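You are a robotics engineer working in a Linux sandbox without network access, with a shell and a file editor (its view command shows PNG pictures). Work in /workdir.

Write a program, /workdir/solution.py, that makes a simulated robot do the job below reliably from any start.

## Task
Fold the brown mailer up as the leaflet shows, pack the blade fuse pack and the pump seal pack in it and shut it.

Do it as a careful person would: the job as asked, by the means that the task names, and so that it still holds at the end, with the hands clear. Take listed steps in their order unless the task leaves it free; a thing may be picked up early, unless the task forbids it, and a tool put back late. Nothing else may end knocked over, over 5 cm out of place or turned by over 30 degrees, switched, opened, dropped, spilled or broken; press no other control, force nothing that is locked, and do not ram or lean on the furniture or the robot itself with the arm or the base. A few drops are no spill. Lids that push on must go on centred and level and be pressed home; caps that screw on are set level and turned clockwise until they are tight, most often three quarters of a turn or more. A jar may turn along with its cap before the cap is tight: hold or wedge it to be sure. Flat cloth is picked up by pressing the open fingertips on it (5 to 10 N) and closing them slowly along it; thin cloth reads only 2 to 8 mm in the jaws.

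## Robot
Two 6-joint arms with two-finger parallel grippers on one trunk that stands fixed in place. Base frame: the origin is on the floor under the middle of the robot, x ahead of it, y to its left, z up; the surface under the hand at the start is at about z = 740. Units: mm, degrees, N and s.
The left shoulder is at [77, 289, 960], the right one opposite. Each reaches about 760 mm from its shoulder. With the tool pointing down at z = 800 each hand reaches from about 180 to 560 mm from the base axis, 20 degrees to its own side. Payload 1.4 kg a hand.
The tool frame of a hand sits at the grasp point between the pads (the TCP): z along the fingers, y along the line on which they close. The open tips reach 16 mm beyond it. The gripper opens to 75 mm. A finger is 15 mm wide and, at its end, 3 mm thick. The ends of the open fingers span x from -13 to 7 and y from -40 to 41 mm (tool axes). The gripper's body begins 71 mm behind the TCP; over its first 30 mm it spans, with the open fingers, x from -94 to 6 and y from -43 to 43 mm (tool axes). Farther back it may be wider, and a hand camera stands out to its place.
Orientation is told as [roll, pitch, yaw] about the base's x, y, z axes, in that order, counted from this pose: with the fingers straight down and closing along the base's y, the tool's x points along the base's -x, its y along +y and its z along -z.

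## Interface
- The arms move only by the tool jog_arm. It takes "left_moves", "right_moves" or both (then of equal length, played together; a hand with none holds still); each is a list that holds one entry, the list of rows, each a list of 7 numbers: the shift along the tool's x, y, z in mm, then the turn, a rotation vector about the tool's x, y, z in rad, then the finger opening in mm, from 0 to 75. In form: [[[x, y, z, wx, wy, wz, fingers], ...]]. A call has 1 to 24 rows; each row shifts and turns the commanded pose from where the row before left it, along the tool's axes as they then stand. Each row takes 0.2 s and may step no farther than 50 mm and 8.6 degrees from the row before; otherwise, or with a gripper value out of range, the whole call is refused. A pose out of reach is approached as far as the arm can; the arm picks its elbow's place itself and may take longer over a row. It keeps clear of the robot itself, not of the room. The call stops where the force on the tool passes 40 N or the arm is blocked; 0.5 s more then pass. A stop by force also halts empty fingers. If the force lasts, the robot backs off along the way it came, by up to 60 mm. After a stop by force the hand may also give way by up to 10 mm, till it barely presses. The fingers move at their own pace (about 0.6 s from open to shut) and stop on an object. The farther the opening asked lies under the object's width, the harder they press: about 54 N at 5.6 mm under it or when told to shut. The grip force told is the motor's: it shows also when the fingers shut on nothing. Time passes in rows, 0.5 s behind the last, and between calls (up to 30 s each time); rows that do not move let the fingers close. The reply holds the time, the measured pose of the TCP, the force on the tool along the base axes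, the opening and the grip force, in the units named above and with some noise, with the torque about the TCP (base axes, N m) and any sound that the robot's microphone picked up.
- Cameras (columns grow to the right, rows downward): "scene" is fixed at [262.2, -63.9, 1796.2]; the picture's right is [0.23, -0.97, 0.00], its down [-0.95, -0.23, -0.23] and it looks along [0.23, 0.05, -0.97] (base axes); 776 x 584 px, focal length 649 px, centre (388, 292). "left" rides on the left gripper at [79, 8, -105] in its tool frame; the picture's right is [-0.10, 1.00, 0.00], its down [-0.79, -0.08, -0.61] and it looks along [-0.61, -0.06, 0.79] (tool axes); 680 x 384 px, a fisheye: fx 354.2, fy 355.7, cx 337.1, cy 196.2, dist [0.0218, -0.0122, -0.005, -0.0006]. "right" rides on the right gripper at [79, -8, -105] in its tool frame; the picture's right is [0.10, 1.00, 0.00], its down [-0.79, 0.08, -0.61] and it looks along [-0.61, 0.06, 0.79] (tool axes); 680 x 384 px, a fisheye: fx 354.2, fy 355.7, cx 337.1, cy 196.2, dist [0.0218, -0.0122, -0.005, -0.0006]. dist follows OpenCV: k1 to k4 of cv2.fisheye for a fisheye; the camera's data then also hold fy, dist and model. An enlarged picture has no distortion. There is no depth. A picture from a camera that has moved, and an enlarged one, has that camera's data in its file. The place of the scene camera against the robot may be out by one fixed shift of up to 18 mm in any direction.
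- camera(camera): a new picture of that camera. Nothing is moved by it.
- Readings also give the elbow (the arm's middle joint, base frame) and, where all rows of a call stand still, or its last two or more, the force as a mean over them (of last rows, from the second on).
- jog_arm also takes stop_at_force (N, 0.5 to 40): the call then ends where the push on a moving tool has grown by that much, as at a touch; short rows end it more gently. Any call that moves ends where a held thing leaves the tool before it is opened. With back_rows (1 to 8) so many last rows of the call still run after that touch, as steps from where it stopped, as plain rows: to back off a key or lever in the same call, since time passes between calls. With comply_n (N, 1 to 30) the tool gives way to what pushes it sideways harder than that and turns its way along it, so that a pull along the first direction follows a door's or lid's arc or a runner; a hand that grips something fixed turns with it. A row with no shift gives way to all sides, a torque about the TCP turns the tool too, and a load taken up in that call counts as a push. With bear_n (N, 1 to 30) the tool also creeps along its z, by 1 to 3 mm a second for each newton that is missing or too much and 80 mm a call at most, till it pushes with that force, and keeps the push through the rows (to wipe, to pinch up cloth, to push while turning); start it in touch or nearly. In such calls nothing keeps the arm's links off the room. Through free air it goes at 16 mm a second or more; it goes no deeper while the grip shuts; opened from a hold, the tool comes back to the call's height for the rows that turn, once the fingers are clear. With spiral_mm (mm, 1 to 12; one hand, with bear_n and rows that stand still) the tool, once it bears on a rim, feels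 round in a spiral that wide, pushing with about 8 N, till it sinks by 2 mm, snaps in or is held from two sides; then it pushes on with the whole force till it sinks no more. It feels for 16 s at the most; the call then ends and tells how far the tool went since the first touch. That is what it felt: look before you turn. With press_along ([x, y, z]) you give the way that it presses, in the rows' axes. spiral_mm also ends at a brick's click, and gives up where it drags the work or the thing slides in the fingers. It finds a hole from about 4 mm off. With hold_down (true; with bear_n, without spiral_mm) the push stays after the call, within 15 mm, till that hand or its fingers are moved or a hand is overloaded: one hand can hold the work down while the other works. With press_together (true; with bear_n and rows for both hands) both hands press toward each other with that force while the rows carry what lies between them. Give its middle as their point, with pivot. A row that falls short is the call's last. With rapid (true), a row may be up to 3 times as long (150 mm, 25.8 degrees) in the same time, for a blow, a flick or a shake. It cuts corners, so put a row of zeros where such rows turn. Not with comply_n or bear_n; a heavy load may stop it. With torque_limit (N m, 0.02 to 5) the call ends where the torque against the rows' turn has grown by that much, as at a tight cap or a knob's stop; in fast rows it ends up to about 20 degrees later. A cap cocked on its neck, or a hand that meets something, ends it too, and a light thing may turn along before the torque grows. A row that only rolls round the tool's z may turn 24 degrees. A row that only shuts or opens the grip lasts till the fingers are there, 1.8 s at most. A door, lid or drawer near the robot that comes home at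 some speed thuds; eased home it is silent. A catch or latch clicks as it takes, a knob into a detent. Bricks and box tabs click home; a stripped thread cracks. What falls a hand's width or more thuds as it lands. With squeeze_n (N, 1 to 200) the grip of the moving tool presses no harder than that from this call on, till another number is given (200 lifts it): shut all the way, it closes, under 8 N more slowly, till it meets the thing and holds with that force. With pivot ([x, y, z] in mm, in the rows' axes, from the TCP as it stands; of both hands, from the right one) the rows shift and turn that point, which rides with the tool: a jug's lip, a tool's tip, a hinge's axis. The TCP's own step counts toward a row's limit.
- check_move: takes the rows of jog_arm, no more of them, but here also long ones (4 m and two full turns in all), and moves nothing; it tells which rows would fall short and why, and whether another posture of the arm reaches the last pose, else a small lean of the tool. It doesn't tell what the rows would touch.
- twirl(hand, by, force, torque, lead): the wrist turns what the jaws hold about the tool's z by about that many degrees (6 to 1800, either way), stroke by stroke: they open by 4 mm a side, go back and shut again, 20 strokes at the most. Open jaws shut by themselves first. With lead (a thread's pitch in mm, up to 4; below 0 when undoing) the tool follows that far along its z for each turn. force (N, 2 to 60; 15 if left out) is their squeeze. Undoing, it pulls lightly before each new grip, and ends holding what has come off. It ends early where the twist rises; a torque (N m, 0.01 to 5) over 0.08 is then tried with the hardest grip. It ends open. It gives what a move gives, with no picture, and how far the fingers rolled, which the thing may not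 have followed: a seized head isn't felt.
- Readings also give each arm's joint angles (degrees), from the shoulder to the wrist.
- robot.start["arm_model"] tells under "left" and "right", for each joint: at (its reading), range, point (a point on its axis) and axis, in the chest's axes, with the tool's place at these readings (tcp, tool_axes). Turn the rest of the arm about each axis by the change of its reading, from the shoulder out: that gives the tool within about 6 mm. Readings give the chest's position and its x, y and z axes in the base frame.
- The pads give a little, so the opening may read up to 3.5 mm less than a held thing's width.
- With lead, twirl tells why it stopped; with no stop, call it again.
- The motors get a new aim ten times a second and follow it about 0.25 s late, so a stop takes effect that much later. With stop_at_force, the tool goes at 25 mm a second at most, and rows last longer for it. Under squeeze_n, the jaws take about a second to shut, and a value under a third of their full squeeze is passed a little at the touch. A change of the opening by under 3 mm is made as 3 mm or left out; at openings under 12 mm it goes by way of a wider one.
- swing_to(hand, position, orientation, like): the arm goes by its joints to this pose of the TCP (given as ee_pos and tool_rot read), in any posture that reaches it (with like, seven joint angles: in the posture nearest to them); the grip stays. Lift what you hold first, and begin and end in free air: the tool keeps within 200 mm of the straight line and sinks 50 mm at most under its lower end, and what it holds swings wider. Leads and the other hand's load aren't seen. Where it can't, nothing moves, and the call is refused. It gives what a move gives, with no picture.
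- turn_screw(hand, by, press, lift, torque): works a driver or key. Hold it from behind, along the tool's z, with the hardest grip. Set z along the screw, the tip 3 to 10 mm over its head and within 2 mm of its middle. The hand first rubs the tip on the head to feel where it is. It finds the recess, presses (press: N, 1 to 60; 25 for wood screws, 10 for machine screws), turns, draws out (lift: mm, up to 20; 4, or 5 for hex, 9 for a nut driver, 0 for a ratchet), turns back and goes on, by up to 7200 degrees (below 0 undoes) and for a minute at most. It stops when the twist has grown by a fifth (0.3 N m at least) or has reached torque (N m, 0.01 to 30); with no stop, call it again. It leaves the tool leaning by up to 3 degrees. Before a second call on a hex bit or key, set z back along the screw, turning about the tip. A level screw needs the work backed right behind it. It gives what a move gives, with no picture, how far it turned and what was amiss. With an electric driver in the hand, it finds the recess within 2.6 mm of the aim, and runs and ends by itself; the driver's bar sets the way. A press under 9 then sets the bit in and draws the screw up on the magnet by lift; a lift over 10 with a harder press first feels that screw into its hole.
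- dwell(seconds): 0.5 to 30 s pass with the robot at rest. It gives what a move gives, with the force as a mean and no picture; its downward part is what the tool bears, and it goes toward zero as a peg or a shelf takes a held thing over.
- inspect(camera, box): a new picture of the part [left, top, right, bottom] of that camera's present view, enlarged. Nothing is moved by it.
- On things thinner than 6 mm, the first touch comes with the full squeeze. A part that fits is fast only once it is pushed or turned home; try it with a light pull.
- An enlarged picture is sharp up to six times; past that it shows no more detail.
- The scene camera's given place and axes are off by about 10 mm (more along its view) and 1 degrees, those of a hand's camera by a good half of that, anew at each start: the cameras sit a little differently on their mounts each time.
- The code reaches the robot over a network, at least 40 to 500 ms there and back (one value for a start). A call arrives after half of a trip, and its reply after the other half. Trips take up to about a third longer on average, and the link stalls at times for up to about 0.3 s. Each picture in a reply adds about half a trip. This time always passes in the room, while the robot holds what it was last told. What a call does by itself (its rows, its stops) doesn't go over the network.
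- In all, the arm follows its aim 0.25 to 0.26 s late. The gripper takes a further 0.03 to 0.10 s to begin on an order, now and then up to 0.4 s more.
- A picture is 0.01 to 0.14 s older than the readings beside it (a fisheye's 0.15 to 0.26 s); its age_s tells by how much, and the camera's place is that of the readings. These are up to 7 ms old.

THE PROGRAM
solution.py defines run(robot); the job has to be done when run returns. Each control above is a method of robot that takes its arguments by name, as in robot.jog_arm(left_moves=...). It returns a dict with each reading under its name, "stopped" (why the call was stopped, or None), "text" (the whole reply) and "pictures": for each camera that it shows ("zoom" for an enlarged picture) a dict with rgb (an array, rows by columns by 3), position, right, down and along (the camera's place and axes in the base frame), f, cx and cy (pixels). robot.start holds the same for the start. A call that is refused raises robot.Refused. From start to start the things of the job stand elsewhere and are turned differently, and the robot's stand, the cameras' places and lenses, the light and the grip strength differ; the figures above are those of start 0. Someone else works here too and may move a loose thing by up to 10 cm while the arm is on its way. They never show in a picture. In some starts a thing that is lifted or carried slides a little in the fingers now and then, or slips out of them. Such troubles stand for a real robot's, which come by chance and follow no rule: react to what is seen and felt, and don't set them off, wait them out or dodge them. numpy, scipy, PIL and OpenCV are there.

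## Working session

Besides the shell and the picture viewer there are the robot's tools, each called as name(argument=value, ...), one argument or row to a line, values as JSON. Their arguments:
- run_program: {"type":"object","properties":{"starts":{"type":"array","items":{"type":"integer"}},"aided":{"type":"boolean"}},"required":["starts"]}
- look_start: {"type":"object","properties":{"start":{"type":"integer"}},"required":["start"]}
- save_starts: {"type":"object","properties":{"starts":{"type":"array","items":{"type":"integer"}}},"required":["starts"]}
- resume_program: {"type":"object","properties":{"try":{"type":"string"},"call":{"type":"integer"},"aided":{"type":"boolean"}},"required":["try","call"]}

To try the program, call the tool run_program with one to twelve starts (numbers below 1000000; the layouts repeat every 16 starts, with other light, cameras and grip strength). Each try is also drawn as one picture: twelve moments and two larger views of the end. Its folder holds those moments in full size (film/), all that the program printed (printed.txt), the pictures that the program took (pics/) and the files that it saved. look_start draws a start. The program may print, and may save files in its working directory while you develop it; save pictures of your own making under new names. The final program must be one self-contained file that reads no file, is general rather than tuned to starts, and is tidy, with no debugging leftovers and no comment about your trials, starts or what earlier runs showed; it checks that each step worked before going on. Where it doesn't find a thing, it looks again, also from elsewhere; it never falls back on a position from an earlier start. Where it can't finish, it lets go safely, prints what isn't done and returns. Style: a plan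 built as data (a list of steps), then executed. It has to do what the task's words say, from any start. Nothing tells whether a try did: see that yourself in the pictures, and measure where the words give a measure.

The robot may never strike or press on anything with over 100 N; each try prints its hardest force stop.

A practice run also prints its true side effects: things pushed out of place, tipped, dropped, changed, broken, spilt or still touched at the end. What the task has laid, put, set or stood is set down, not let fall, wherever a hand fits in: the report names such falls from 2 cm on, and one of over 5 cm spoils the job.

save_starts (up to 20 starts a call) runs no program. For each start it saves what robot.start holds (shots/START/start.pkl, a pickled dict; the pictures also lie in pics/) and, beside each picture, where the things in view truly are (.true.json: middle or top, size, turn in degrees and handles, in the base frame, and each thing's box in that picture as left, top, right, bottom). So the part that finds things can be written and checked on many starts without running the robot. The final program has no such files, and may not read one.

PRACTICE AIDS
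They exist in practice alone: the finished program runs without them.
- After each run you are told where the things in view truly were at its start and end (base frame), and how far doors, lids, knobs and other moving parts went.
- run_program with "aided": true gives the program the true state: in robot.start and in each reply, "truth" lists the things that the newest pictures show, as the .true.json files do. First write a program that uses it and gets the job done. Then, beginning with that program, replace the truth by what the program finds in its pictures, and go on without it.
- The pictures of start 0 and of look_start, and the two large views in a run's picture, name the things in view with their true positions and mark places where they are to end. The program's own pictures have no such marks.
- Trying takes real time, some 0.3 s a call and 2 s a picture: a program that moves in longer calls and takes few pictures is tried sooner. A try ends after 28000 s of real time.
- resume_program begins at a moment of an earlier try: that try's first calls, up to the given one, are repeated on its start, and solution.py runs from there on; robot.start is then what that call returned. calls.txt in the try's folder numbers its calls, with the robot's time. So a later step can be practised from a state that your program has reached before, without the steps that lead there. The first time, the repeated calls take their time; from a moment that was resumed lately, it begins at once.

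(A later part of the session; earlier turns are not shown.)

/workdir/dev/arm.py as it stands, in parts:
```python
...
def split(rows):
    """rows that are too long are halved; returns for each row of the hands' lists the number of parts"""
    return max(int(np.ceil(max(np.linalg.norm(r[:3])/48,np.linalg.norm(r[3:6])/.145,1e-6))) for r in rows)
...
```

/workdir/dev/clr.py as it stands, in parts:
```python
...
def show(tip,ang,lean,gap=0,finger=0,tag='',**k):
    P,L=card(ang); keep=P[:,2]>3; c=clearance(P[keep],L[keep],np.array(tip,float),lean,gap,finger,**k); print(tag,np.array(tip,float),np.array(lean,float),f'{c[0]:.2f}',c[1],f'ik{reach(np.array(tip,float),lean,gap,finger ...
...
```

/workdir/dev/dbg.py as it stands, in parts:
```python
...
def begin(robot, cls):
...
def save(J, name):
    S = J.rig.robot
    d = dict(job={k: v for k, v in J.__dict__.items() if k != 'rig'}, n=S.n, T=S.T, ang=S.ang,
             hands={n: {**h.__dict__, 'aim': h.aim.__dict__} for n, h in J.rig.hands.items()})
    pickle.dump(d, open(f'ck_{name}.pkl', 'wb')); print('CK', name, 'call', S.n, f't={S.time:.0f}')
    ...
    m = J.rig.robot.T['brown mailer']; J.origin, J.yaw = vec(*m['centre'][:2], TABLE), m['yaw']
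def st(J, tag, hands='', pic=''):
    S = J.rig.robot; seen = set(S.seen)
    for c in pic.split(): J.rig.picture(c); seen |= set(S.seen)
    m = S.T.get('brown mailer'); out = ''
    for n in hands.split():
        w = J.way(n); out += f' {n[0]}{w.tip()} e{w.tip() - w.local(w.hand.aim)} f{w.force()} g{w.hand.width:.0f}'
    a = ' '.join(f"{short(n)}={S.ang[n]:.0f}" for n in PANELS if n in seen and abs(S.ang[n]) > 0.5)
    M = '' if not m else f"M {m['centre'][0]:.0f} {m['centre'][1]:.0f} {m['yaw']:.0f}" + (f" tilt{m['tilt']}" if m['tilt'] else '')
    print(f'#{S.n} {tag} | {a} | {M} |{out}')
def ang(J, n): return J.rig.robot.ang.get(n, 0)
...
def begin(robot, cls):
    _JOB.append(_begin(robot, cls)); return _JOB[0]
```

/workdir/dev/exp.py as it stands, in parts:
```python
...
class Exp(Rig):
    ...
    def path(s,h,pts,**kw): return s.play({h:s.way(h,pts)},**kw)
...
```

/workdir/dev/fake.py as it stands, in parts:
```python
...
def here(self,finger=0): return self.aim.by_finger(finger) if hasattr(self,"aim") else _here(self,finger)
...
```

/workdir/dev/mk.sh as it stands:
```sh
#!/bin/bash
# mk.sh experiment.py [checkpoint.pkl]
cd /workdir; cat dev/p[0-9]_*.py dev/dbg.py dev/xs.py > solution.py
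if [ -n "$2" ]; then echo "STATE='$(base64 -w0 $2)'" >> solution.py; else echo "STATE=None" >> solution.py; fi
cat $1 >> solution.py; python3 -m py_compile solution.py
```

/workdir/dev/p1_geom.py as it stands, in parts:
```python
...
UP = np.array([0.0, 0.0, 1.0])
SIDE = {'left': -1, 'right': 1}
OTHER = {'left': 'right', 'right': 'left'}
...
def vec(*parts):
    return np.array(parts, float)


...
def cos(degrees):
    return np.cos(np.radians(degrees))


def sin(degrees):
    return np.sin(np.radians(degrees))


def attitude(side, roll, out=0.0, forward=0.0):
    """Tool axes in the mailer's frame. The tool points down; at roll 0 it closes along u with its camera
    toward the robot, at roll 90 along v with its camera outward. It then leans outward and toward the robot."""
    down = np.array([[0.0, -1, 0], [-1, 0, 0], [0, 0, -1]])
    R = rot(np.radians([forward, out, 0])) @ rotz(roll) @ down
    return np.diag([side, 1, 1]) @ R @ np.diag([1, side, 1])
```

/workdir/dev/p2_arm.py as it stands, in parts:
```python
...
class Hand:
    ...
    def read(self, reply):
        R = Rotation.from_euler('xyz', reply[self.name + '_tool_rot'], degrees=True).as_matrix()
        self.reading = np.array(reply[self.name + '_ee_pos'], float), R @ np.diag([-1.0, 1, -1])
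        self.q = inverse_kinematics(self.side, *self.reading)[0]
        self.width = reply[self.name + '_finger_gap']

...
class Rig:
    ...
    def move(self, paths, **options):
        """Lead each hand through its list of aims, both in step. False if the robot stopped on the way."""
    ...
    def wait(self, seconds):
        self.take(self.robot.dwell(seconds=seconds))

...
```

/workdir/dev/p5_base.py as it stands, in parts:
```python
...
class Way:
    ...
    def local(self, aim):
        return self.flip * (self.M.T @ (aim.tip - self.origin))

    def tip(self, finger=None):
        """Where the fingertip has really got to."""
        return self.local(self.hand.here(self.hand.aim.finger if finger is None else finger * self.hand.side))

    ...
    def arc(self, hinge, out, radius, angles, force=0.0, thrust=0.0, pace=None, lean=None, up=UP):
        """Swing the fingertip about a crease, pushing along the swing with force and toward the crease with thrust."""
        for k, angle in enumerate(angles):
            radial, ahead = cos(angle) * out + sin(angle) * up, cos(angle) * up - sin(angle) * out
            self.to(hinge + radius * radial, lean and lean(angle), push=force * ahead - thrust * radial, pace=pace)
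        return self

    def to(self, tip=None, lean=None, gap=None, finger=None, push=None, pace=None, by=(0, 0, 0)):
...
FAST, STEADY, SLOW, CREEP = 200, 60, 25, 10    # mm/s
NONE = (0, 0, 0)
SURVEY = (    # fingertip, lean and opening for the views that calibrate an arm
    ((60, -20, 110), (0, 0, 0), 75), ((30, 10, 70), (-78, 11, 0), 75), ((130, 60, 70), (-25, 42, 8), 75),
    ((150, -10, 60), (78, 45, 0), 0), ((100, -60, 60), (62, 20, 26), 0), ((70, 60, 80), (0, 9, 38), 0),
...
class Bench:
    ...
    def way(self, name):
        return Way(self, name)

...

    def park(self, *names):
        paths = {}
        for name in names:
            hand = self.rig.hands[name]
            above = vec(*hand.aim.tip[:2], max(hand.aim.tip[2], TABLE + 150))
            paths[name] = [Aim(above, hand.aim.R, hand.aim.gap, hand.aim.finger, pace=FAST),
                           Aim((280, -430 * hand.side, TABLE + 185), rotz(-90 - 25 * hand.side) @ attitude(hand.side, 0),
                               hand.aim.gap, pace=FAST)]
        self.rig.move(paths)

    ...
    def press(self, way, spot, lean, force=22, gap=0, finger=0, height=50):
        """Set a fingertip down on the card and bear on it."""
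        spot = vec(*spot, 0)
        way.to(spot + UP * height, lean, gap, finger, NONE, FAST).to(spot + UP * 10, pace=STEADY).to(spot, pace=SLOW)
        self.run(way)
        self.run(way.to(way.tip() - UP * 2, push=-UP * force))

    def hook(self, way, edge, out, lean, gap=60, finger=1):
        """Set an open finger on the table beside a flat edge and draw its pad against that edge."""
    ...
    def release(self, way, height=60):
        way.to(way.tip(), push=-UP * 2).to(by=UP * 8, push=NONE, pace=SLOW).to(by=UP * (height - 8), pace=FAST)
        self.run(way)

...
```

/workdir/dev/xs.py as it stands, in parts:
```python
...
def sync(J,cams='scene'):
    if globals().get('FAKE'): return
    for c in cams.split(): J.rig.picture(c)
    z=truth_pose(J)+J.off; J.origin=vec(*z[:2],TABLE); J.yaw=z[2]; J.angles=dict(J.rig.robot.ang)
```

View /tmp/m.png

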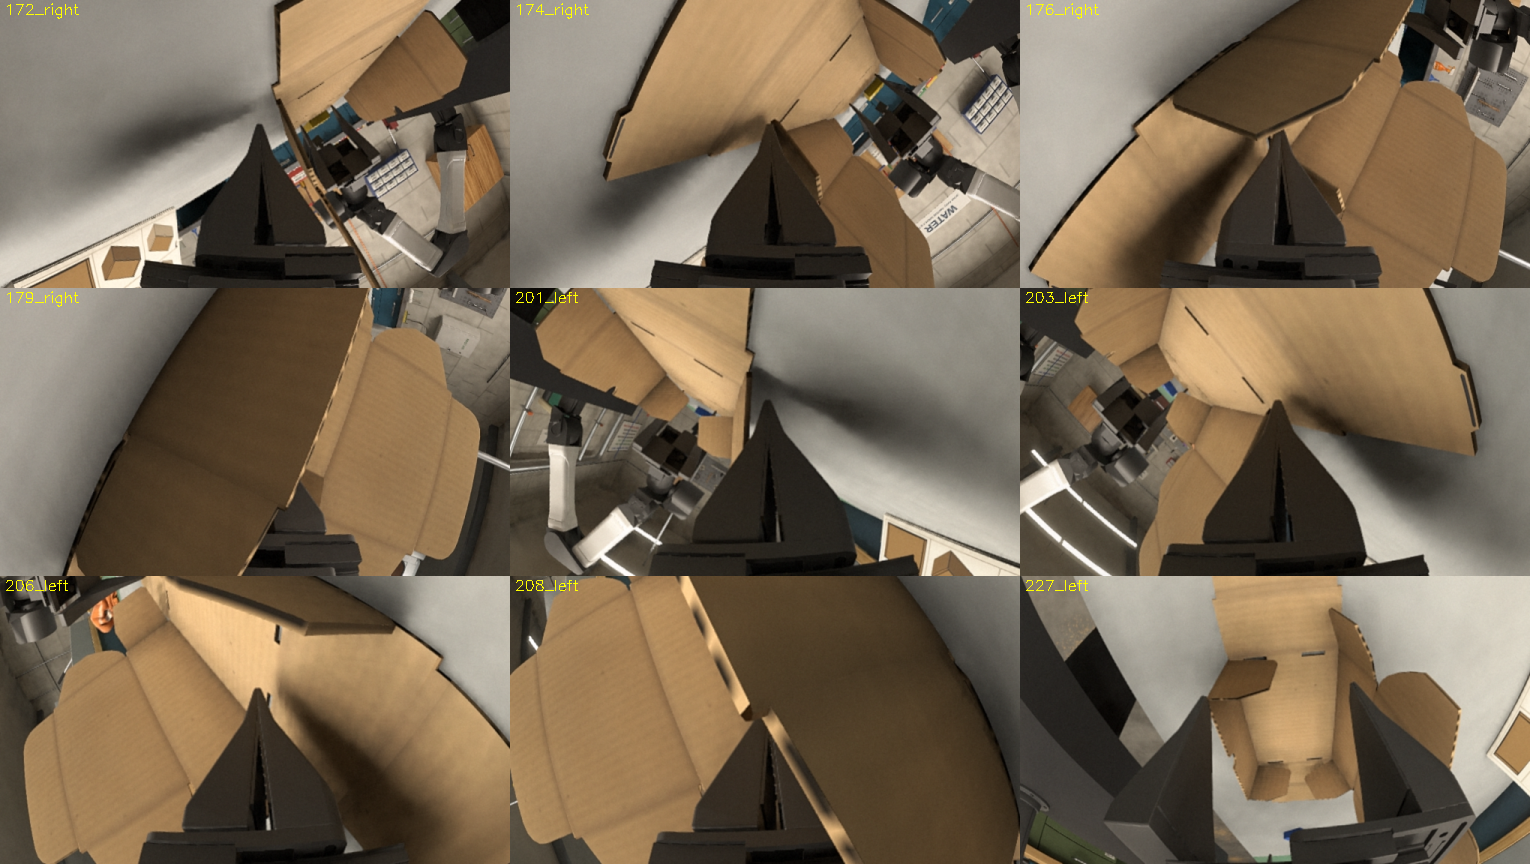

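```bash
cd /workdir && python3 - <<'EOF'
s=open('dev/p5_base.py').read()
s=s.replace('''    def park(self, *names):''','''    def follow(self, way, limit=2.0):
        """Go waypoint by waypoint, adding to the push what it takes to keep the fingertip on its path."""
        extra, aims, way.aims = np.zeros(3), way.aims, []
        for aim in aims:
            aim.push = aim.push + extra
            if not self.rig.move({way.name: [aim]}):
                return False
            extra += 0.09 * (aim.tip - way.hand.here(aim.finger).tip)
            extra *= min(1, limit / np.linalg.norm(extra))
            TRACE and TRACE(self, way, extra)
        return True

    def park(self, *names):''')
s=s.replace("NONE = (0, 0, 0)\n","NONE = (0, 0, 0)\nTRACE = None\n")
open('dev/p5_base.py','w').write(s)
open('dev/dbg.py','a').write('''
def trace(*names):
    global TRACE
    def f(J, w, extra): print('   ', w.tip().round(), 'e', (w.tip() - w.local(w.hand.aim)).round(), 'x', w.flip * (w.M.T @ extra), *[f'{ang(J, n):.0f}' for n in names], f'g{w.hand.width:.0f}')
    TRACE = f if names else None
''')
EOF
sed -i 's/^def st(J/def st(J/' dev/dbg.py
cat > dev/x6.py <<'EOF'
EAR_LEANS={'back':((0,75,150),((60,52,-16),(-12,55,13),(-41,47,38))),'back2':((0,75,150),((-35,29,-17),(-58,36,4),(-62,33,30))),'front':((0,75,150),((105,33,18),(115,51,4),(70,51,-3)))}
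def ear(J,name,wall,kind,top=150,hold=20):
    W=J.way(name); s=-1 if wall=='front' else 1; t=84; out=vec(1,0,0); r=36
    inward=vec(0,-s*sin(t),cos(t)); hinge=vec(95,56.5*s,1.35)+13*vec(0,s*cos(t),sin(t))
    lean=lambda a:[np.interp(a+10,EAR_LEANS[kind][0],c) for c in np.array(EAR_LEANS[kind][1]).T]
    start=hinge+r*out-inward*19
    J.run(W.to(start+((85,-5,65) if s>0 else (10,15,85)),lean(-10),0,0,NONE,FAST).to(start+((32,0,18) if s>0 else (5,-4,55))).to(start,pace=STEADY)); st(J,wall+' behind',name)
    for a in np.linspace(0,top,10): W.arc(hinge,out,r,[a-10],1.2*min(1,a/25),0.2,40,lean,inward)
    trace(f'{name} {wall} ear',wall); J.follow(W.to().to()); trace(); st(J,wall+' top',name,name); J.rig.wait(hold); st(J,'held',name)
    for a in (130,110,90,70): W.arc(hinge,out,r,[a-10],max(0,(a-90)/60),0,40,lean,inward)
    J.run(W.to(by=(25,0,15),pace=FAST).to(by=(45,0,55))); st(J,'free','',name+' scene')
def run(robot):
    J=begin(robot,Bench); sync(J); J.angles.update(front=84,back=83)
    for name,kind in (('right','back2'),('left','back')):
        H=J.way(OTHER[name]); J.run(H.to((200,0,90),(90,43,0),64,0,NONE,FAST),J.way(name).to((220,20,120),(30,45,0),0,0,NONE,FAST)); J.press(H,(180,0),(90,43,0),24,gap=64)
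        ear(J,name,'back',kind); J.run(J.way(name).to((200,-20,120),(80,40,0))); ear(J,name,'front','front'); J.release(H)
    J.run(*[J.way(n).to((150,0,130),(90,10,0),75,0,NONE,FAST) for n in SIDE]); st(J,'end','','left right'); save(J,'E')
EOF
sed -i 's/extra \*= min(1, limit \/ np.linalg.norm(extra))/extra *= limit \/ max(limit, np.linalg.norm(extra))/' dev/p5_base.py
dev/mk.sh dev/x6.py runs/029_start14/ck_F.pkl; python3 dev/fake.py 14 | grep '!!'
```

```text
  !! ear:802 right chest 4 cmd wp2 body
```

resume_program(
  try="029_start14",
  call=129,
  aided=true,
)

```text
start 14: the program ran to its end; ended at 528 s after 86 calls; force stops 0; side effects: none; picture: runs/033_start14/film.png
truly, at the start (base frame, mm): brown mailer middle [311.0, -129.0, 741.0], turned -95.0 degrees; blade fuse pack middle [353.0, 301.0, 749.0], turned 80.0 degrees; brown mailer inside top [315.0, -129.0, 743.0], turned -95.0 degrees; pump seal pack middle [346.0, -446.0, 749.0], turned -57.0 degrees; brown mailer right wall top middle [297.0, -293.0, 741.0], turned to 0.0 degrees (shut 90.0, open 0.0); brown mailer right outer wall middle [300.0, -258.0, 741.0], turned to -0.0 degrees (shut 90.0, open 0.0); brown mailer right inner wall middle [295.0, -327.0, 741.0], turned to 0.0 degrees (shut 90.0, open 0.0); brown mailer right front ear middle [215.0, -241.0, 741.0], turned to -0.0 degrees (shut 90.0, open 0.0); brown mailer right back ear middle [387.0, -255.0, 741.0], turned to 0.0 degrees (shut 90.0, open 0.0); brown mailer front wall middle [224.0, -121.0, 741.0], turned to 0.0 degrees (shut 90.0, open 0.0); brown mailer back wall middle [399.0, -136.0, 741.0], turned to -0.0 degrees (shut 90.0, open 0.0); brown mailer right lid wing middle [476.0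, -253.0, 741.0], turned to 0.0 degrees (shut 90.0, open 0.0); brown mailer lid middle [485.0, -143.0, 741.0], turned to -0.0 degrees (shut 90.0, open 0.0); brown mailer left front ear middle [235.0, -2.0, 741.0], turned to -0.0 degrees (shut 90.0, open 0.0); brown mailer left outer wall middle [322.0, 1.0, 741.0], turned to -0.0 degrees (shut 90.0, open 0.0); brown mailer left back ear middle [407.0, -16.0, 741.0], turned to 0.0 degrees (shut 90.0, open 0.0)
truly, at the end (base frame, mm): brown mailer middle [361.0, -19.0, 742.0], turned -92.0 degrees; blade fuse pack middle [353.0, 301.0, 749.0], turned 80.0 degrees; brown mailer inside top [365.0, -19.0, 743.0], turned -92.0 degrees; pump seal pack middle [346.0, -446.0, 749.0], turned -57.0 degrees; brown mailer left front ear middle [326.0, 81.0, 777.0], turned to 83.3 degrees (shut 90.0, open 0.0); brown mailer right front ear middle [318.0, -114.0, 777.0], turned to 84.4 degrees (shut 90.0, open 0.0); brown mailer right lid wing middle [467.0, -133.0, 847.0], turned to 1.4 degrees (shut 90.0, open 0.0); brown mailer left back ear middle [418.0, 85.0, 779.0], turned to 63.4 degrees (shut 90.0, open 0.0); brown mailer left lid wing middle [476.0, 87.0, 846.0], turned to 0.1 degrees (shut 90.0, open 0.0); brown mailer right back ear middle [408.0, -118.0, 780.0], turned to 84.5 degrees (shut 90.0, open 0.0); brown mailer left wall top middle [368.0, 146.0, 742.0], turned to -0.3 degrees (shut 90.0, open 0.0); brown mailer left outer wall middle [366.0, 111.0, 742.0], turned to 0.0 degrees (shut 90.0, open 0.0); brown mailer right wall top middle [354.0, -183.0, 742.0], turned to -0.3 degrees (shut 90.0, open 0.0); brown mailer right outer wall middle [356.0, -149.0, 742.0], turned to 0.0 degrees (shut 90.0, open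 0.0); brown mailer left inner wall middle [369.0, 180.0, 742.0], turned to 0.3 degrees (shut 90.0, open 0.0); brown mailer right inner wall middle [353.0, -218.0, 741.0], turned to 0.3 degrees (shut 90.0, open 0.0)
truly, parts that move: brown mailer right wall top turns from 90 (shut) to 0 (open) degrees: 0 at the start, -0.3 to 0 on the way, -0.3 at the end; brown mailer right outer wall turns from 90 (shut) to 0 (open) degrees: -0 at the start, -0 to 1.1 on the way, 0 at the end; brown mailer right inner wall turns from 90 (shut) to 0 (open) degrees: 0 at the start, -0.1 to 0.3 on the way, 0.3 at the end; brown mailer right front ear turns from 90 (shut) to 0 (open) degrees: -0 at the start, -1.1 to 149.5 on the way, 84.4 at the end; brown mailer right back ear turns from 90 (shut) to 0 (open) degrees: 0 at the start, -1 to 146.8 on the way, 84.5 at the end; brown mailer front wall turns from 90 (shut) to 0 (open) degrees: 0 at the start, 0 to 86.4 on the way, 76.4 at the end; brown mailer back wall turns from 90 (shut) to 0 (open) degrees: -0 at the start, -0 to 82.3 on the way, 59.4 at the end; brown mailer right lid wing turns from 90 (shut) to 0 (open) degrees: 0 at the start, 0 to 1.5 on the way, 1.4 at the end
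FR=84 eBR=85 | M 360 -18 -92 | l[132.3  75.2  10.5] e[ 1.3 -1.6 -1.7] f[0.1 0.1 0.9] g0
    [132.  63.   9.] e [ 2. -1. -4.] x [-0.1  0.1  0.4] 3 73 g0
    [132.  54.  13.] e [ 1. -0. -2.] x [-0.2  0.1  0.5] 17 73 g0
    [128.  40.  15.] e [ 0. -3. -1.] x [-0.2  0.4  0.6] 39 73 g0
    [123.  31.  16.] e [ 0. -4. -1.] x [-0.3  0.8  0.7] 51 73 g0
    [115.  25.  19.] e [ 0. -3.  1.] x [-0.3  1.   0.6] 64 73 g0
    [106.  21.  19.] e [ 1. -2.  1.] x [-0.4  1.2  0.5] 74 71 g0
    [95. 21. 19.] e [-0. -1.  1.] x [-0.4  1.3  0.4] 85 67 g0
    [86. 22. 16.] e [ 1. -1. -2.] x [-0.5  1.4  0.6] 95 64 g0
    [75. 27. 16.] e [ 0. -1. -1.] x [-0.5  1.5  0.7] 107 58 g0
    [68. 34. 16.] e [ 0. -1. -1.] x [-0.5  1.6  0.8] 116 51 g0
    [66. 40. 21.] e [-2.  6.  5.] x [-0.4  1.   0.4] 120 40 g0
    [67. 38. 18.] e [-0.  3.  1.] x [-0.4  0.8  0.3] 116 44 g0
#188 back top | F=76 B=45 eFL=-1 eBL=114 eFR=84 eBR=85 | M 361 -19 -92 | l[67.1 37.6 17.8] e[-0.3  2.8  1.1] f[-0.3  1.2  0.3] g0
#189 held | F=76 B=49 eFL=-1 eBL=113 eFR=84 eBR=85 | M 361 -19 -92 | l[68.  36.1 15.1] e[ 0.6  1.2 -1.6] f[-0.4  1.2  0.4] g0
#192 free | eFL=-1 eBL=63 eFR=84 eBR=85 wR=1 | M 361 -19 -92 |
#194 front behind | F=76 eFL=-1 eBL=63 eFR=84 eBR=85 wR=1 | M 361 -19 -92 | l[137.6 -83.6   5.7] e[ 6.6 -6.8 -6.6] f[-0.5  0.5 -0.2] g0
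    [129. -61.  14.] e [-1.  3.  0.] x [ 0.1 -0.3 -0. ] 2 77 g0
    [133. -52.  13.] e [ 2.  2. -2.] x [-0.1 -0.5  0.1] 9 79 g0
    [130. -44.  13.] e [ 2. -0. -3.] x [-0.3 -0.4  0.4] 20 80 g0
    [126. -38.  12.] e [ 3. -3. -5.] x [-0.6 -0.1  0.8] 30 83 g0
    [115. -28.  15.] e [-0. -0. -2.] x [-0.5 -0.1  1. ] 59 83 g0
    [102. -16.  21.] e [-3.  8.  3.] x [-0.2 -0.8  0.7] 87 83 g0
    [ 93. -21.  18.] e [-2.  1. -0.] x [-0.1 -0.9  0.7] 102 82 g0
    [ 84. -25.  17.] e [-1. -2. -1.] x [ 0.  -0.7  0.7] 120 80 g0
    [ 74. -31.  16.] e [-1. -3. -1.] x [ 0.1 -0.5  0.8] 135 78 g0
    [ 69. -36.  16.] e [ 1. -1. -1.] x [-0.  -0.5  0.9] 147 77 g0
    [ 68. -37.  16.] e [ 0. -2. -1.] x [-0.1 -0.3  1. ] 149 76 g0
    [ 66. -33.  18.] e [-1.  2.  1.] x [ 0.  -0.5  0.8] 144 76 g0
#207 front top | F=76 B=59 eFL=143 eBL=63 eFR=84 eBR=84 | M 361 -19 -92 | l[ 66.2 -32.6  18.1] e[-1.2  2.3  1.4] f[-1.1 -1.3  0. ] g0
#208 held | F=76 B=59 eFL=143 eBL=63 eFR=84 eBR=84 | M 361 -19 -92 | l[ 63.8 -30.7  20.2] e[-3.6  4.1  3.5] f[ 0.  -1.4  1. ] g0
#211 free | eFL=83 eBL=63 eFR=84 eBR=84 wR=1 | M 361 -19 -92 |
#215 end | eFL=83 eBL=63 eFR=84 eBR=84 wR=1 | M 361 -19 -92 |
CK E call 215 t=527
```

```bash
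cd /workdir && head -36 runs/033_start14/printed.txt
```

```text
#134 back behind | B=82 eFL=-1 eBL=-1 eFR=-1 eBR=-1 wR=2 | M 360 -19 -92 | r[129.9  77.5  14.3] e[-1.1  0.7  2. ] f[0.6 0.5 1.2] g0
    [130.  63.  12.] e [ 0. -1. -2.] x [-0.   0.1  0.2] 4 82 g0
    [132.  55.  14.] e [ 1.  1. -1.] x [-0.1 -0.   0.3] 17 82 g0
    [129.  39.  15.] e [ 1. -5. -0.] x [-0.2  0.4  0.3] 41 82 g0
    [123.  33.  16.] e [ 1. -2. -1.] x [-0.3  0.6  0.3] 54 82 g0
    [115.  25.  18.] e [-0. -3.  0.] x [-0.3  0.8  0.3] 72 82 g0
    [103.  23.  21.] e [-2. -0.  3.] x [-0.1  0.9  0.1] 90 82 g0
    [94. 21. 19.] e [-1. -1.  1.] x [ 0.1  0.9 -0.1] 103 81 g0
    [84. 23. 19.] e [-1. -0.  1.] x [ 0.1  1.  -0.2] 117 80 g0
    [76. 30. 18.] e [1. 2. 0.] x [ 0.   0.8 -0.2] 131 77 g0
    [69. 36. 17.] e [ 1.  1. -0.] x [-0.1  0.7 -0.2] 145 76 g0
    [69. 38. 18.] e [1. 3. 1.] x [-0.2  0.4 -0.3] 147 73 g0
    [68. 37. 17.] e [1. 2. 1.] x [-0.2  0.2 -0.4] 145 73 g0
#147 back top | F=84 B=73 eFL=-1 eBL=-1 eFR=-1 eBR=145 wR=2 | M 359 -19 -92 | r[68.1 36.7 17.4] e[0.7 1.8 0.7] f[-0.7  0.9 -0.2] g0
#148 held | F=84 B=73 eFL=-1 eBL=-1 eFR=-1 eBR=143 wR=2 | M 359 -19 -92 | r[68.  34.  15.4] e[ 0.6 -0.9 -1.3] f[-0.4  1.  -0. ] g0
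#151 free | eFL=-1 eBL=-1 eFR=-1 eBR=85 wR=2 | M 359 -19 -92 |
  !! ear:802 right chest 5  wp2 body
#153 front behind | F=84 eFL=-1 eBL=-1 eFR=-1 eBR=85 | M 359 -19 -92 | r[136.6 -85.4   6.6] e[ 5.6 -8.6 -5.7] f[ 0.1 -0.1  2.8] g0
    [128. -62.  14.] e [-2.  2.  1.] x [ 0.2 -0.2 -0.1] 2 84 g0
    [132. -54.  13.] e [ 2. -0. -2.] x [ 0.  -0.2  0.1] 13 84 g0
    [131. -46.  13.] e [ 3. -3. -2.] x [-0.2  0.   0.3] 23 84 g0
    [124. -36.  14.] e [ 2. -1. -3.] x [-0.3  0.1  0.5] 45 86 g0
    [115. -23.  18.] e [1. 5. 1.] x [-0.4 -0.3  0.5] 70 86 g0
    [103. -19.  21.] e [-2.  4.  3.] x [-0.2 -0.7  0.2] 90 85 g0
    [ 93. -22.  19.] e [-2.  0.  1.] x [-0.  -0.7  0.2] 106 82 g0
    [ 83. -26.  18.] e [-2. -2. -0.] x [ 0.1 -0.5  0.2] 122 80 g0
    [ 76. -30.  17.] e [ 1. -2. -1.] x [ 0.  -0.3  0.2] 133 78 g0
    [ 68. -36.  16.] e [ 1. -1. -1.] x [-0.  -0.2  0.3] 145 76 g0
    [ 68. -38.  17.] e [ 0. -3.  1.] x [-0.   0.   0.2] 150 76 g0
    [ 68. -36.  17.] e [ 0. -1.  0.] x [-0.1  0.1  0.2] 146 76 g0
#166 front top | F=76 B=73 eFL=-1 eBL=-1 eFR=146 eBR=85 | M 360 -19 -92 | r[ 67.7 -35.6  16.9] e[ 0.2 -0.8  0.2] f[-1.6 -0.8 -1.2] g0
#167 held | F=76 B=73 eFL=-1 eBL=-1 eFR=143 eBR=85 | M 360 -19 -92 | r[ 67.1 -34.1  16.7] e[-0.3  0.7 -0. ] f[-1.4 -0.9 -1. ] g0
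#170 free | eFL=-1 eBL=-1 eFR=84 eBR=85 wR=2 | M 360 -19 -92 |
#175 back behind | B=73 eFL=-1 eBL=-1 eFR=84 eBR=85 | M 360 -18 -92 | l[132.3  75.2  10.5] e[ 1.3 -1.6 -1.7] f[0.1 0.1 0.9] g0
    [132.  63.   9.] e [ 2. -1. -4.] x [-0.1  0.1  0.4] 3 73 g0
    [132.  54.  13.] e [ 1. -0. -2.] x [-0.2  0.1  0.5] 17 73 g0
```

```bash
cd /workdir
cat > /tmp/e4.py <<'EOF'
exec(open('/workdir/dev/clr.py').read())
base={'front':84,'back':84,'lid':6,**{f'{n} {w} ear':88 for n in SIDE for w in('front','back')}}
def A(o,m,**k): return {**base,'right outer':o,'right top':min(m*.6,90),'right inner':m-min(m*.6,90),**k}
print('holder'); 
for lean,tip,g in(((90,38,0),(25,0,3),40),((90,40,0),(22,0,3),44),((90,35,0),(30,0,3),40)):
    for B in (84,92): show(tip,A(90,180,back=B,front=B),lean,g,0,cone=.2)
print('lift')
for a in (3,15,30,45,60,75,88): show((98+114*cos(a),-12,1+114*sin(a)),A(max(a+6,18) if a<80 else 90,8),(0,50,10),0,0,tag=a)
print('roll')
for th,out,gap in((20,42,0),(40,35,30),(60,28,55),(80,20,62),(95,14,58),(115,8,52),(135,3,42),(155,0,29),(170,0,18)):
    tip=vec(95-48*sin(th),-12,64+48*cos(th)); R=attitude(1,0,out,15); print('   outer tip',tip-R[:,1]*gap,end=' ')
    show(tip,A(90,th+6),(0,out,15),gap,1,tag=th)
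EOF
python3 /tmp/e4.py
```

```text
holder
 [25.  0.  3.] [90. 38.  0.] 0.69 body-right top 8.3@90 ik45
 [25.  0.  3.] [90. 38.  0.] -0.15 body-lid -1.7@146 ik45
 [22.  0.  3.] [90. 40.  0.] 0.62 body-right top 7.5@93 ik44
 [22.  0.  3.] [90. 40.  0.] -0.16 finger-lid -1.9@120 ik44
 [30.  0.  3.] [90. 35.  0.] 0.74 body-right top 8.8@87 ik45
 [30.  0.  3.] [90. 35.  0.] -0.15 body-lid -1.7@147 ik45
lift
3 [211.8 -12.    7. ] [ 0. 50. 10.] 1.06 finger-right inner 12.8@48 ik21
15 [208.1 -12.   30.5] [ 0. 50. 10.] 0.55 finger-right inner 4.7@34 ik21
30 [196.7 -12.   58. ] [ 0. 50. 10.] 1.31 finger-right inner 11.2@34 ik21
45 [178.6 -12.   81.6] [ 0. 50. 10.] 1.91 finger-right inner 21.2@44 ik21
60 [155.  -12.   99.7] [ 0. 50. 10.] 2.44 finger-right inner 27.0@44 ik21
75 [127.5 -12.  111.1] [ 0. 50. 10.] 2.61 finger-right inner 25.3@39 ik22
88 [102.  -12.  114.9] [ 0. 50. 10.] 2.27 finger-right inner 8.3@15 ik22
roll
   outer tip [ 78.6 -12.  109.1] 20 [ 78.6 -12.  109.1] [ 0. 42. 15.] 0.99 finger-right inner 2.6@11 ik19
   outer tip [88.8 -9.7 83.8] 40 [ 64.1 -12.  100.8] [ 0. 35. 15.] 0.38 finger-right wing 4.5@110 ik19
   outer tip [102.   -8.6  62.5] 60 [ 53.4 -12.   88. ] [ 0. 28. 15.] -0.33 finger-right wing -3.9@113 ik18
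   outer tip [106.   -9.2  51.4] 80 [ 47.7 -12.   72.3] [ 0. 20. 15.] -0.28 finger-right wing -3.4@114 ik17
   outer tip [103.5 -10.2  45.9] 95 [ 47.2 -12.   59.8] [ 0. 14. 15.] -0.20 finger-right wing -2.5@118 ik17
   outer tip [103.  -11.1  36.6] 115 [ 51.5 -12.   43.7] [ 0.  8. 15.] -0.11 finger-right wing -1.3@117 ik17
   outer tip [103.  -11.7  27.9] 135 [ 61.1 -12.   30.1] [ 0.  3. 15.] -0.05 finger-right wing -0.7@118 ik17
   outer tip [103.7 -12.   20.5] 155 [ 74.7 -12.   20.5] [ 0.  0. 15.] -0.03 finger-right wing -0.4@119 ik17
   outer tip [104.7 -12.   16.7] 170 [ 86.7 -12.   16.7] [ 0.  0. 15.] -0.08 finger-right wing -1.0@116 ik17
```

```bash
cd /workdir && cat > /tmp/e4.py <<'EOF'
exec(open('/workdir/dev/clr.py').read())
base={'front':84,'back':84,'lid':6,**{f'{n} {w} ear':88 for n in SIDE for w in('front','back')}}
def A(o,m,**k): return {**base,'right outer':o,'right top':min(m*.6,90),'right inner':m-min(m*.6,90),**k}
for lean,tip,g in(((90,35,8),(25,-4,3),36),((90,33,10),(30,-2,3),36),((80,35,8),(30,-4,3),36)):
    for B in (84,92): show(tip,A(90,180,back=B,front=B),lean,g,0,cone=.2)
for v,f,r in((-20,22,0),(-16,26,0),(-22,18,0)):
  for th,out,gap in((60,28,55),(95,14,58),(135,3,42),(170,0,18)):
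    tip=vec(95-48*sin(th),v,64+48*cos(th)); show(tip,A(90,th+6),(r,out,f),gap,1,tag=th)
EOF
python3 /tmp/e4.py
cat > dev/x7.py <<'EOF'
def upright(J,name):
    W=J.way(name); back=vec(0,1,0); hinge=vec(112,63,1.35); lean=lambda a:(max(0,(90-a)*.9),60,0)
    start=hinge+135*vec(0,cos(52),sin(52))
    J.run(W.to(start+(90,0,20),lean(55),0,0,NONE,FAST).to(start,pace=STEADY))
    W.arc(hinge,back,135,(65,78),0.2,0,STEADY,lean).arc(hinge,back,135,(88,93),0.5,0,STEADY,lean); trace('back','lid',f'{name} wing'); J.follow(W,0.8); st(J,'B up','',name)
    J.run(W.arc(hinge,back,135,[78],0,0,STEADY,lean).to(by=(90,0,20),pace=FAST))
    hinge=vec(60,-60,1.35); out=vec(0,-1,0); start=hinge+50*vec(0,-cos(60),sin(60))
    J.run(W.to((180,-60,150),(90,25,5)).to(start+(0,0,60)).to(start,pace=STEADY)); trace('front')
    J.follow(W.arc(hinge,out,50,[75],0.4,0,STEADY).arc(hinge,out,50,(86,92),1.3,0,STEADY)); st(J,'F up','',name)
    J.run(W.arc(hinge,out,50,[70],0,0,STEADY).to(by=(0,0,60),pace=FAST).to((200,-30,130)))
def side(J,name):
    W=J.way(name); out=vec(1,0,0); N=[f'{name} {k}' for k in('outer','top','inner','front ear','back ear')]
    J.run(W.to((235,-6,90),(0,8,0),50,-1,NONE,FAST))
    p=J.hook(W,vec(229.7,-6,0),out,(0,8,0),50,-1); st(J,'hooked',name,name); c=vec(98.3,p[1],p[2]); r=p[0]-98.3
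    J.run(W.arc(c,out,r,[0],0.6,3,10)); J.run(W.arc(c,out,r,(2,5,10,15),0.7,3,20)); st(J,'15',name,name)
    J.run(W.arc(c,out,r-2,(22,30,38,45),0.8,2,25)); st(J,'45',name,name)
    J.run(W.arc(c,out,r-2,(35,25),0.3,1,STEADY).to(by=(22,0,0),push=NONE)); st(J,'rest',name,name+' scene')
    J.run(W.to((255,-18,40),(0,48,10),0,0,NONE,FAST).to((238,-18,10),pace=STEADY).to((212,-18,8))); st(J,'under',name,name)
    trace(*N); base=vec(98.3,-18,1.35)
    W.arc(base,out,114,[15],0.3,0,STEADY).arc(base,out,114,(30,45,60,75,90),0.9,0,STEADY); J.follow(W); st(J,'up',name,name+' scene')
    for th,o,gap in((20,42,0),(40,35,30),(60,28,55),(80,20,62),(95,14,58),(115,8,52),(135,3,42),(155,0,29),(170,0,18)):
        push=2.2*vec(-cos(th),0,-sin(th)); push[0]=min(push[0],-.3)
        W.to((95-48*sin(th),-20,64+48*cos(th)),(0,o,22),gap,1,push,40)
        if th==95: J.follow(W); st(J,'flat',name,name+' scene')
    J.follow(W); st(J,'down',name,name)
    W.to(finger=0); J.run(W.to((95,-20,18),gap=0,push=NONE).to().to().to().to(),squeeze_n=25); st(J,'pinched',name,name+' scene')
    J.run(W.to(gap=36).to().to().to(by=UP*80,pace=STEADY),squeeze_n=200); st(J,'free','',name+' scene')
def run(robot):
    J=begin(robot,Bench); sync(J)
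    H=J.way('left'); J.run(J.way('right').to((220,20,140),(40,45,0),0,0,NONE,FAST),H.to((60,-10,150),(90,33,10),36,0,NONE,FAST)); J.press(H,(30,-2),(90,33,10),24,gap=36,height=90)
    upright(J,'right'); save(J,'U'); side(J,'right'); save(J,'S')
EOF
dev/mk.sh dev/x7.py runs/033_start14/ck_E.pkl; python3 dev/fake.py 14 | grep '!!'
```

```text
 [25. -4.  3.] [90. 35.  8.] 0.29 finger-front 3.5@80 ik41
 [25. -4.  3.] [90. 35.  8.] -0.37 body-front -4.5@86 ik41
 [30. -2.  3.] [90. 33. 10.] 0.27 finger-front 3.2@79 ik41
 [30. -2.  3.] [90. 33. 10.] -0.41 body-front -4.9@85 ik41
 [30. -4.  3.] [80. 35.  8.] 0.25 body-right top 3.0@85 ik41
 [30. -4.  3.] [80. 35.  8.] -0.32 body-front -3.8@82 ik41
60 [ 53.4 -20.   88. ] [ 0. 28. 22.] 1.20 finger-tuck 14.3@135 ik11
95 [ 47.2 -20.   59.8] [ 0. 14. 22.] 0.94 finger-right wing 11.3@132 ik10
135 [ 61.1 -20.   30.1] [ 0.  3. 22.] 0.48 finger-right outer 5.1@43 ik10
170 [ 86.7 -20.   16.7] [ 0.  0. 22.] 0.24 finger-right inner 0.8@13 ik10
60 [ 53.4 -16.   88. ] [ 0. 28. 26.] 1.42 finger-tuck 17.0@138 ik10
95 [ 47.2 -16.   59.8] [ 0. 14. 26.] 1.33 finger-right wing 16.0@133 ik10
135 [ 61.1 -16.   30.1] [ 0.  3. 26.] 0.49 finger-right outer 5.6@46 ik9
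170 [ 86.7 -16.   16.7] [ 0.  0. 26.] 0.25 finger-right inner 1.3@20 ik9
60 [ 53.4 -22.   88. ] [ 0. 28. 18.] 0.75 finger-right wing 9.0@123 ik13
95 [ 47.2 -22.   59.8] [ 0. 14. 18.] 0.67 finger-right wing 8.1@129 ik12
135 [ 61.1 -22.   30.1] [ 0.  3. 18.] 0.47 finger-right outer 5.1@44 ik12
170 [ 86.7 -22.   16.7] [ 0.  0. 18.] 0.26 finger-right inner 2.7@43 ik12
```

```bash
cd /workdir && python3 - <<'EOF'
a=open('dev/x6.py').read().split('def run(robot)')[0].replace("trace(f'{name} {wall} ear',wall); ","").replace("; st(J,wall+' behind',name)","").replace("; st(J,'held',name)","").replace("top=150","top=153").replace("W.to().to()); trace()","W.to()); trace()")
a+='''def ears(J):
    for name in ('right','left'):
        H=J.way(OTHER[name]); J.run(H.to((200,0,90),(90,43,0),64,0,NONE,FAST),J.way(name).to((220,20,120),(-10,35,0),0,0,NONE,FAST)); J.press(H,(180,0),(90,43,0),24,gap=64)
        ear(J,name,'back','back2'); J.run(J.way(name).to((200,-20,120),(80,40,0))); ear(J,name,'front','front'); J.release(H)
    save(J,'E')
'''
b=open('dev/x7.py').read().replace("(90,33,10)","(90,35,2)").replace("(30,-2)","(25,0)").replace("36,0,NONE,FAST)); J.press","32,0,NONE,FAST)); J.press").replace("gap=36,height","gap=32,height").replace("sync(J)\n","sync(J)\n    if 'right back ear' not in J.angles or J.angles['right back ear']<30: ears(J)\n")
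open('dev/x7.py','w').write(a+b)
EOF
dev/mk.sh dev/x7.py runs/029_start14/ck_F.pkl; python3 dev/fake.py 14 | grep '!!'
```

```text
  !! ear:802 right chest 4 cmd wp2 body
```

resume_program(
  try="029_start14",
  call=129,
  aided=true,
)

```text
start 14: the program ran to its end; ended at 608 s after 137 calls; force stops 0; side effects: spares box is still touched; picture: runs/034_start14/film.png
truly, at the start (base frame, mm): brown mailer middle [311.0, -129.0, 741.0], turned -95.0 degrees; blade fuse pack middle [353.0, 301.0, 749.0], turned 80.0 degrees; brown mailer inside top [315.0, -129.0, 743.0], turned -95.0 degrees; pump seal pack middle [346.0, -446.0, 749.0], turned -57.0 degrees; brown mailer right wall top middle [297.0, -293.0, 741.0], turned to 0.0 degrees (shut 90.0, open 0.0); brown mailer right outer wall middle [300.0, -258.0, 741.0], turned to -0.0 degrees (shut 90.0, open 0.0); brown mailer right inner wall middle [295.0, -327.0, 741.0], turned to 0.0 degrees (shut 90.0, open 0.0); brown mailer right front ear middle [215.0, -241.0, 741.0], turned to -0.0 degrees (shut 90.0, open 0.0); brown mailer right back ear middle [387.0, -255.0, 741.0], turned to 0.0 degrees (shut 90.0, open 0.0); brown mailer front wall middle [224.0, -121.0, 741.0], turned to 0.0 degrees (shut 90.0, open 0.0); brown mailer back wall middle [399.0, -136.0, 741.0], turned to -0.0 degrees (shut 90.0, open 0.0); brown mailer right lid wing middle [476.0, -253.0, 741.0], turned to 0.0 degrees (shut 90.0, open 0.0); brown mailer lid middle [485.0, -143.0, 741.0], turned to -0.0 degrees (shut 90.0, open 0.0); brown mailer left front ear middle [235.0, -2.0, 741.0], turned to -0.0 degrees (shut 90.0, open 0.0); brown mailer left outer wall middle [322.0, 1.0, 741.0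], turned to -0.0 degrees (shut 90.0, open 0.0); brown mailer left back ear middle [407.0, -16.0, 741.0], turned to 0.0 degrees (shut 90.0, open 0.0)
truly, at the end (base frame, mm): brown mailer middle [360.0, -17.0, 741.0], turned -93.0 degrees; blade fuse pack middle [353.0, 301.0, 749.0], turned 80.0 degrees; brown mailer inside top [364.0, -17.0, 743.0], turned -93.0 degrees; pump seal pack middle [346.0, -446.0, 749.0], turned -57.0 degrees; brown mailer left front ear middle [330.0, 78.0, 774.0], turned to 91.8 degrees (shut 90.0, open 0.0); brown mailer front wall middle [301.0, -14.0, 773.0], turned to 84.5 degrees (shut 90.0, open 0.0); brown mailer left back ear middle [404.0, 79.0, 777.0], turned to 81.8 degrees (shut 90.0, open 0.0); brown mailer right front ear middle [321.0, -111.0, 774.0], turned to 88.8 degrees (shut 90.0, open 0.0); brown mailer back wall middle [424.0, -20.0, 772.0], turned to 76.5 degrees (shut 90.0, open 0.0); brown mailer left outer wall middle [366.0, 113.0, 742.0], turned to 0.0 degrees (shut 90.0, open 0.0); brown mailer right back ear middle [395.0, -114.0, 777.0], turned to 88.9 degrees (shut 90.0, open 0.0); brown mailer right lid wing middle [432.0, -131.0, 858.0], turned to 2.4 degrees (shut 90.0, open 0.0); brown mailer right outer wall middle [354.0, -147.0, 742.0], turned to 0.6 degrees (shut 90.0, open 0.0); brown mailer left wall top middle [368.0, 147.0, 742.0], turned to -0.3 degrees (shut 90.0, open 0.0); brown mailer right wall top middle [352.0, -182.0, 742.0], turned to -0.8 degrees (shut 90.0, open 0.0); brown mailer lid middle [438.0, -21.0, 857.0], turned to 6.3 degrees (shut 90.0, open 0.0)
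truly, parts that move: brown mailer right wall top turns from 90 (shut) to 0 (open) degrees: 0 at the start, -0.8 to 7.1 on the way, -0.8 at the end; brown mailer right outer wall turns from 90 (shut) to 0 (open) degrees: -0 at the start, -0 to 8.5 on the way, 0.6 at the end; brown mailer right inner wall turns from 90 (shut) to 0 (open) degrees: 0 at the start, -0.5 to 6.5 on the way, -0.5 at the end; brown mailer right front ear turns from 90 (shut) to 0 (open) degrees: -0 at the start, -1.1 to 150.7 on the way, 88.8 at the end; brown mailer right back ear turns from 90 (shut) to 0 (open) degrees: 0 at the start, -1 to 150.7 on the way, 88.9 at the end; brown mailer front wall turns from 90 (shut) to 0 (open) degrees: 0 at the start, 0 to 92.4 on the way, 84.5 at the end; brown mailer back wall turns from 90 (shut) to 0 (open) degrees: -0 at the start, -0 to 83.2 on the way, 76.5 at the end; brown mailer right lid wing turns from 90 (shut) to 0 (open) degrees: 0 at the start, 0 to 15.1 on the way, 2.4 at the end
ed | F=85 B=82 lid=4 eFL=92 eBL=82 eFR=89 eBR=89 | M 358 -19 -94 | r[228.4  -7.2   1. ] e[0. 0. 0.] f[-6.9  0.2 -3.9] g51
#233 15 | F=85 B=82 lid=4 eFL=92 eBL=82 eFR=89 eBR=89 oR=8 tR=7 iR=6 | M 358 -19 -94 | r[224.7  -6.7  35.6] e[0.7 0.5 0.8] f[-3.3 -0.  -1.3] g50
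#235 45 | F=85 B=81 eFL=92 eBL=82 eFR=89 eBR=89 wR=2 oR=1 tR=-1 | M 360 -17 -93 | r[183.6  -4.5  91.9] e[-5.3  2.7  0.2] f[-1.  -0.2 -0.2] g50
#238 rest | F=85 B=76 lid=6 eFL=92 eBL=82 eFR=89 eBR=89 oR=1 tR=-1 | M 360 -17 -93 | r[235.1 -10.5  56. ] e[-1.3 -3.2  0.8] f[ 0.4  0.3 -1.5] g50
#240 under | F=85 B=76 lid=6 eFL=92 eBL=82 eFR=89 eBR=89 oR=1 tR=-1 | M 360 -17 -93 | r[212.8 -22.5   7. ] e[ 0.8 -4.5 -1. ] f[-0.9  1.1 -0.2] g0
    [209. -20.  32.] e [ 1. -2.  1.] x [-0.1  0.1 -0.1] 1 -1 -0 89 89 g0
    [196. -20.  60.] e [-1. -2.  1.] x [-0.   0.3 -0.2] 1 -1 -0 89 89 g0
    [177. -19.  85.] e [-2. -1.  3.] x [ 0.2  0.3 -0.5] 1 -1 -0 89 89 g0
    [154. -17. 104.] e [-2.  1.  4.] x [ 0.3  0.2 -0.8] 1 -1 -0 89 89 g0
    [128. -18. 113.] e [-0.  0.  2.] x [ 0.3  0.2 -1. ] 1 -1 -0 89 89 g0
    [ 98. -20. 115.] e [ 0. -2. -0.] x [ 0.3  0.4 -1. ] 1 -1 -0 89 89 g0
#248 up | F=85 B=76 lid=6 eFL=92 eBL=82 eFR=89 eBR=89 wR=2 oR=1 tR=-1 | M 360 -17 -93 | r[ 98.4 -20.3 115.2] e[ 0.1 -2.3 -0.2] f[-0.3  0.7 -0.3] g0
    [ 73. -25. 113.] e [-5. -5.  4.] x [ 0.5  0.5 -0.3] 1 -1 -0 89 89 g0
    [ 63. -22.  98.] e [-1. -2. -2.] x [ 0.5  0.7 -0.1] 1 -1 -0 89 89 g30
    [ 56. -22.  83.] e [ 3. -2. -5.] x [0.3 0.9 0.3] 1 -1 -0 89 89 g55
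    [ 51. -21.  69.] e [ 3. -1. -4.] x [-0.   0.9  0.6] 1 -1 -0 89 89 g62
    [ 46. -18.  59.] e [-1.  2. -1.] x [0.  0.7 0.7] 1 -1 -0 89 89 g58
#255 flat | F=85 B=76 lid=6 eFL=92 eBL=82 eFR=89 eBR=89 wR=2 oR=1 tR=-1 | M 360 -17 -93 | r[ 46.5 -17.8  58.7] e[-0.7  2.2 -1.1] f[ 0.3  0.3 -0. ] g58
    [ 56. -27.  38.] e [ 4. -7. -6.] x [-0.4  0.6  0.5] 1 -1 -0 89 89 g52
    [ 57. -18.  31.] e [-4.  2.  1.] x [-0.   0.4  0.4] 1 -1 -0 89 89 g42
    [ 73. -19.  20.] e [-2.  1. -0.] x [0.1 0.3 0.5] 1 -1 -0 89 89 g29
    [ 86. -18.  18.] e [-1.  2.  1.] x [0.2 0.2 0.4] 1 -1 -0 89 89 g18
#260 down | F=85 B=76 lid=6 eFL=92 eBL=82 eFR=89 eBR=89 wR=2 oR=1 tR=-1 | M 360 -17 -93 | r[ 86.1 -18.2  17.6] e[-0.6  1.8  0.9] f[-0.2  0.1  0. ] g18
#263 pinched | F=84 B=76 eFL=92 eBL=82 eFR=90 eBR=89 wR=2 oR=1 tR=-1 | M 360 -17 -93 | r[ 93.9 -18.3  20.4] e[-1.1  1.7  2.4] f[-0.3  0.6 -2. ] g2
#266 free | F=84 B=76 lid=6 eFL=92 eBL=82 eFR=89 eBR=89 wR=2 oR=1 tR=-1 | M 360 -17 -93 |
CK S call 266 t=607
```

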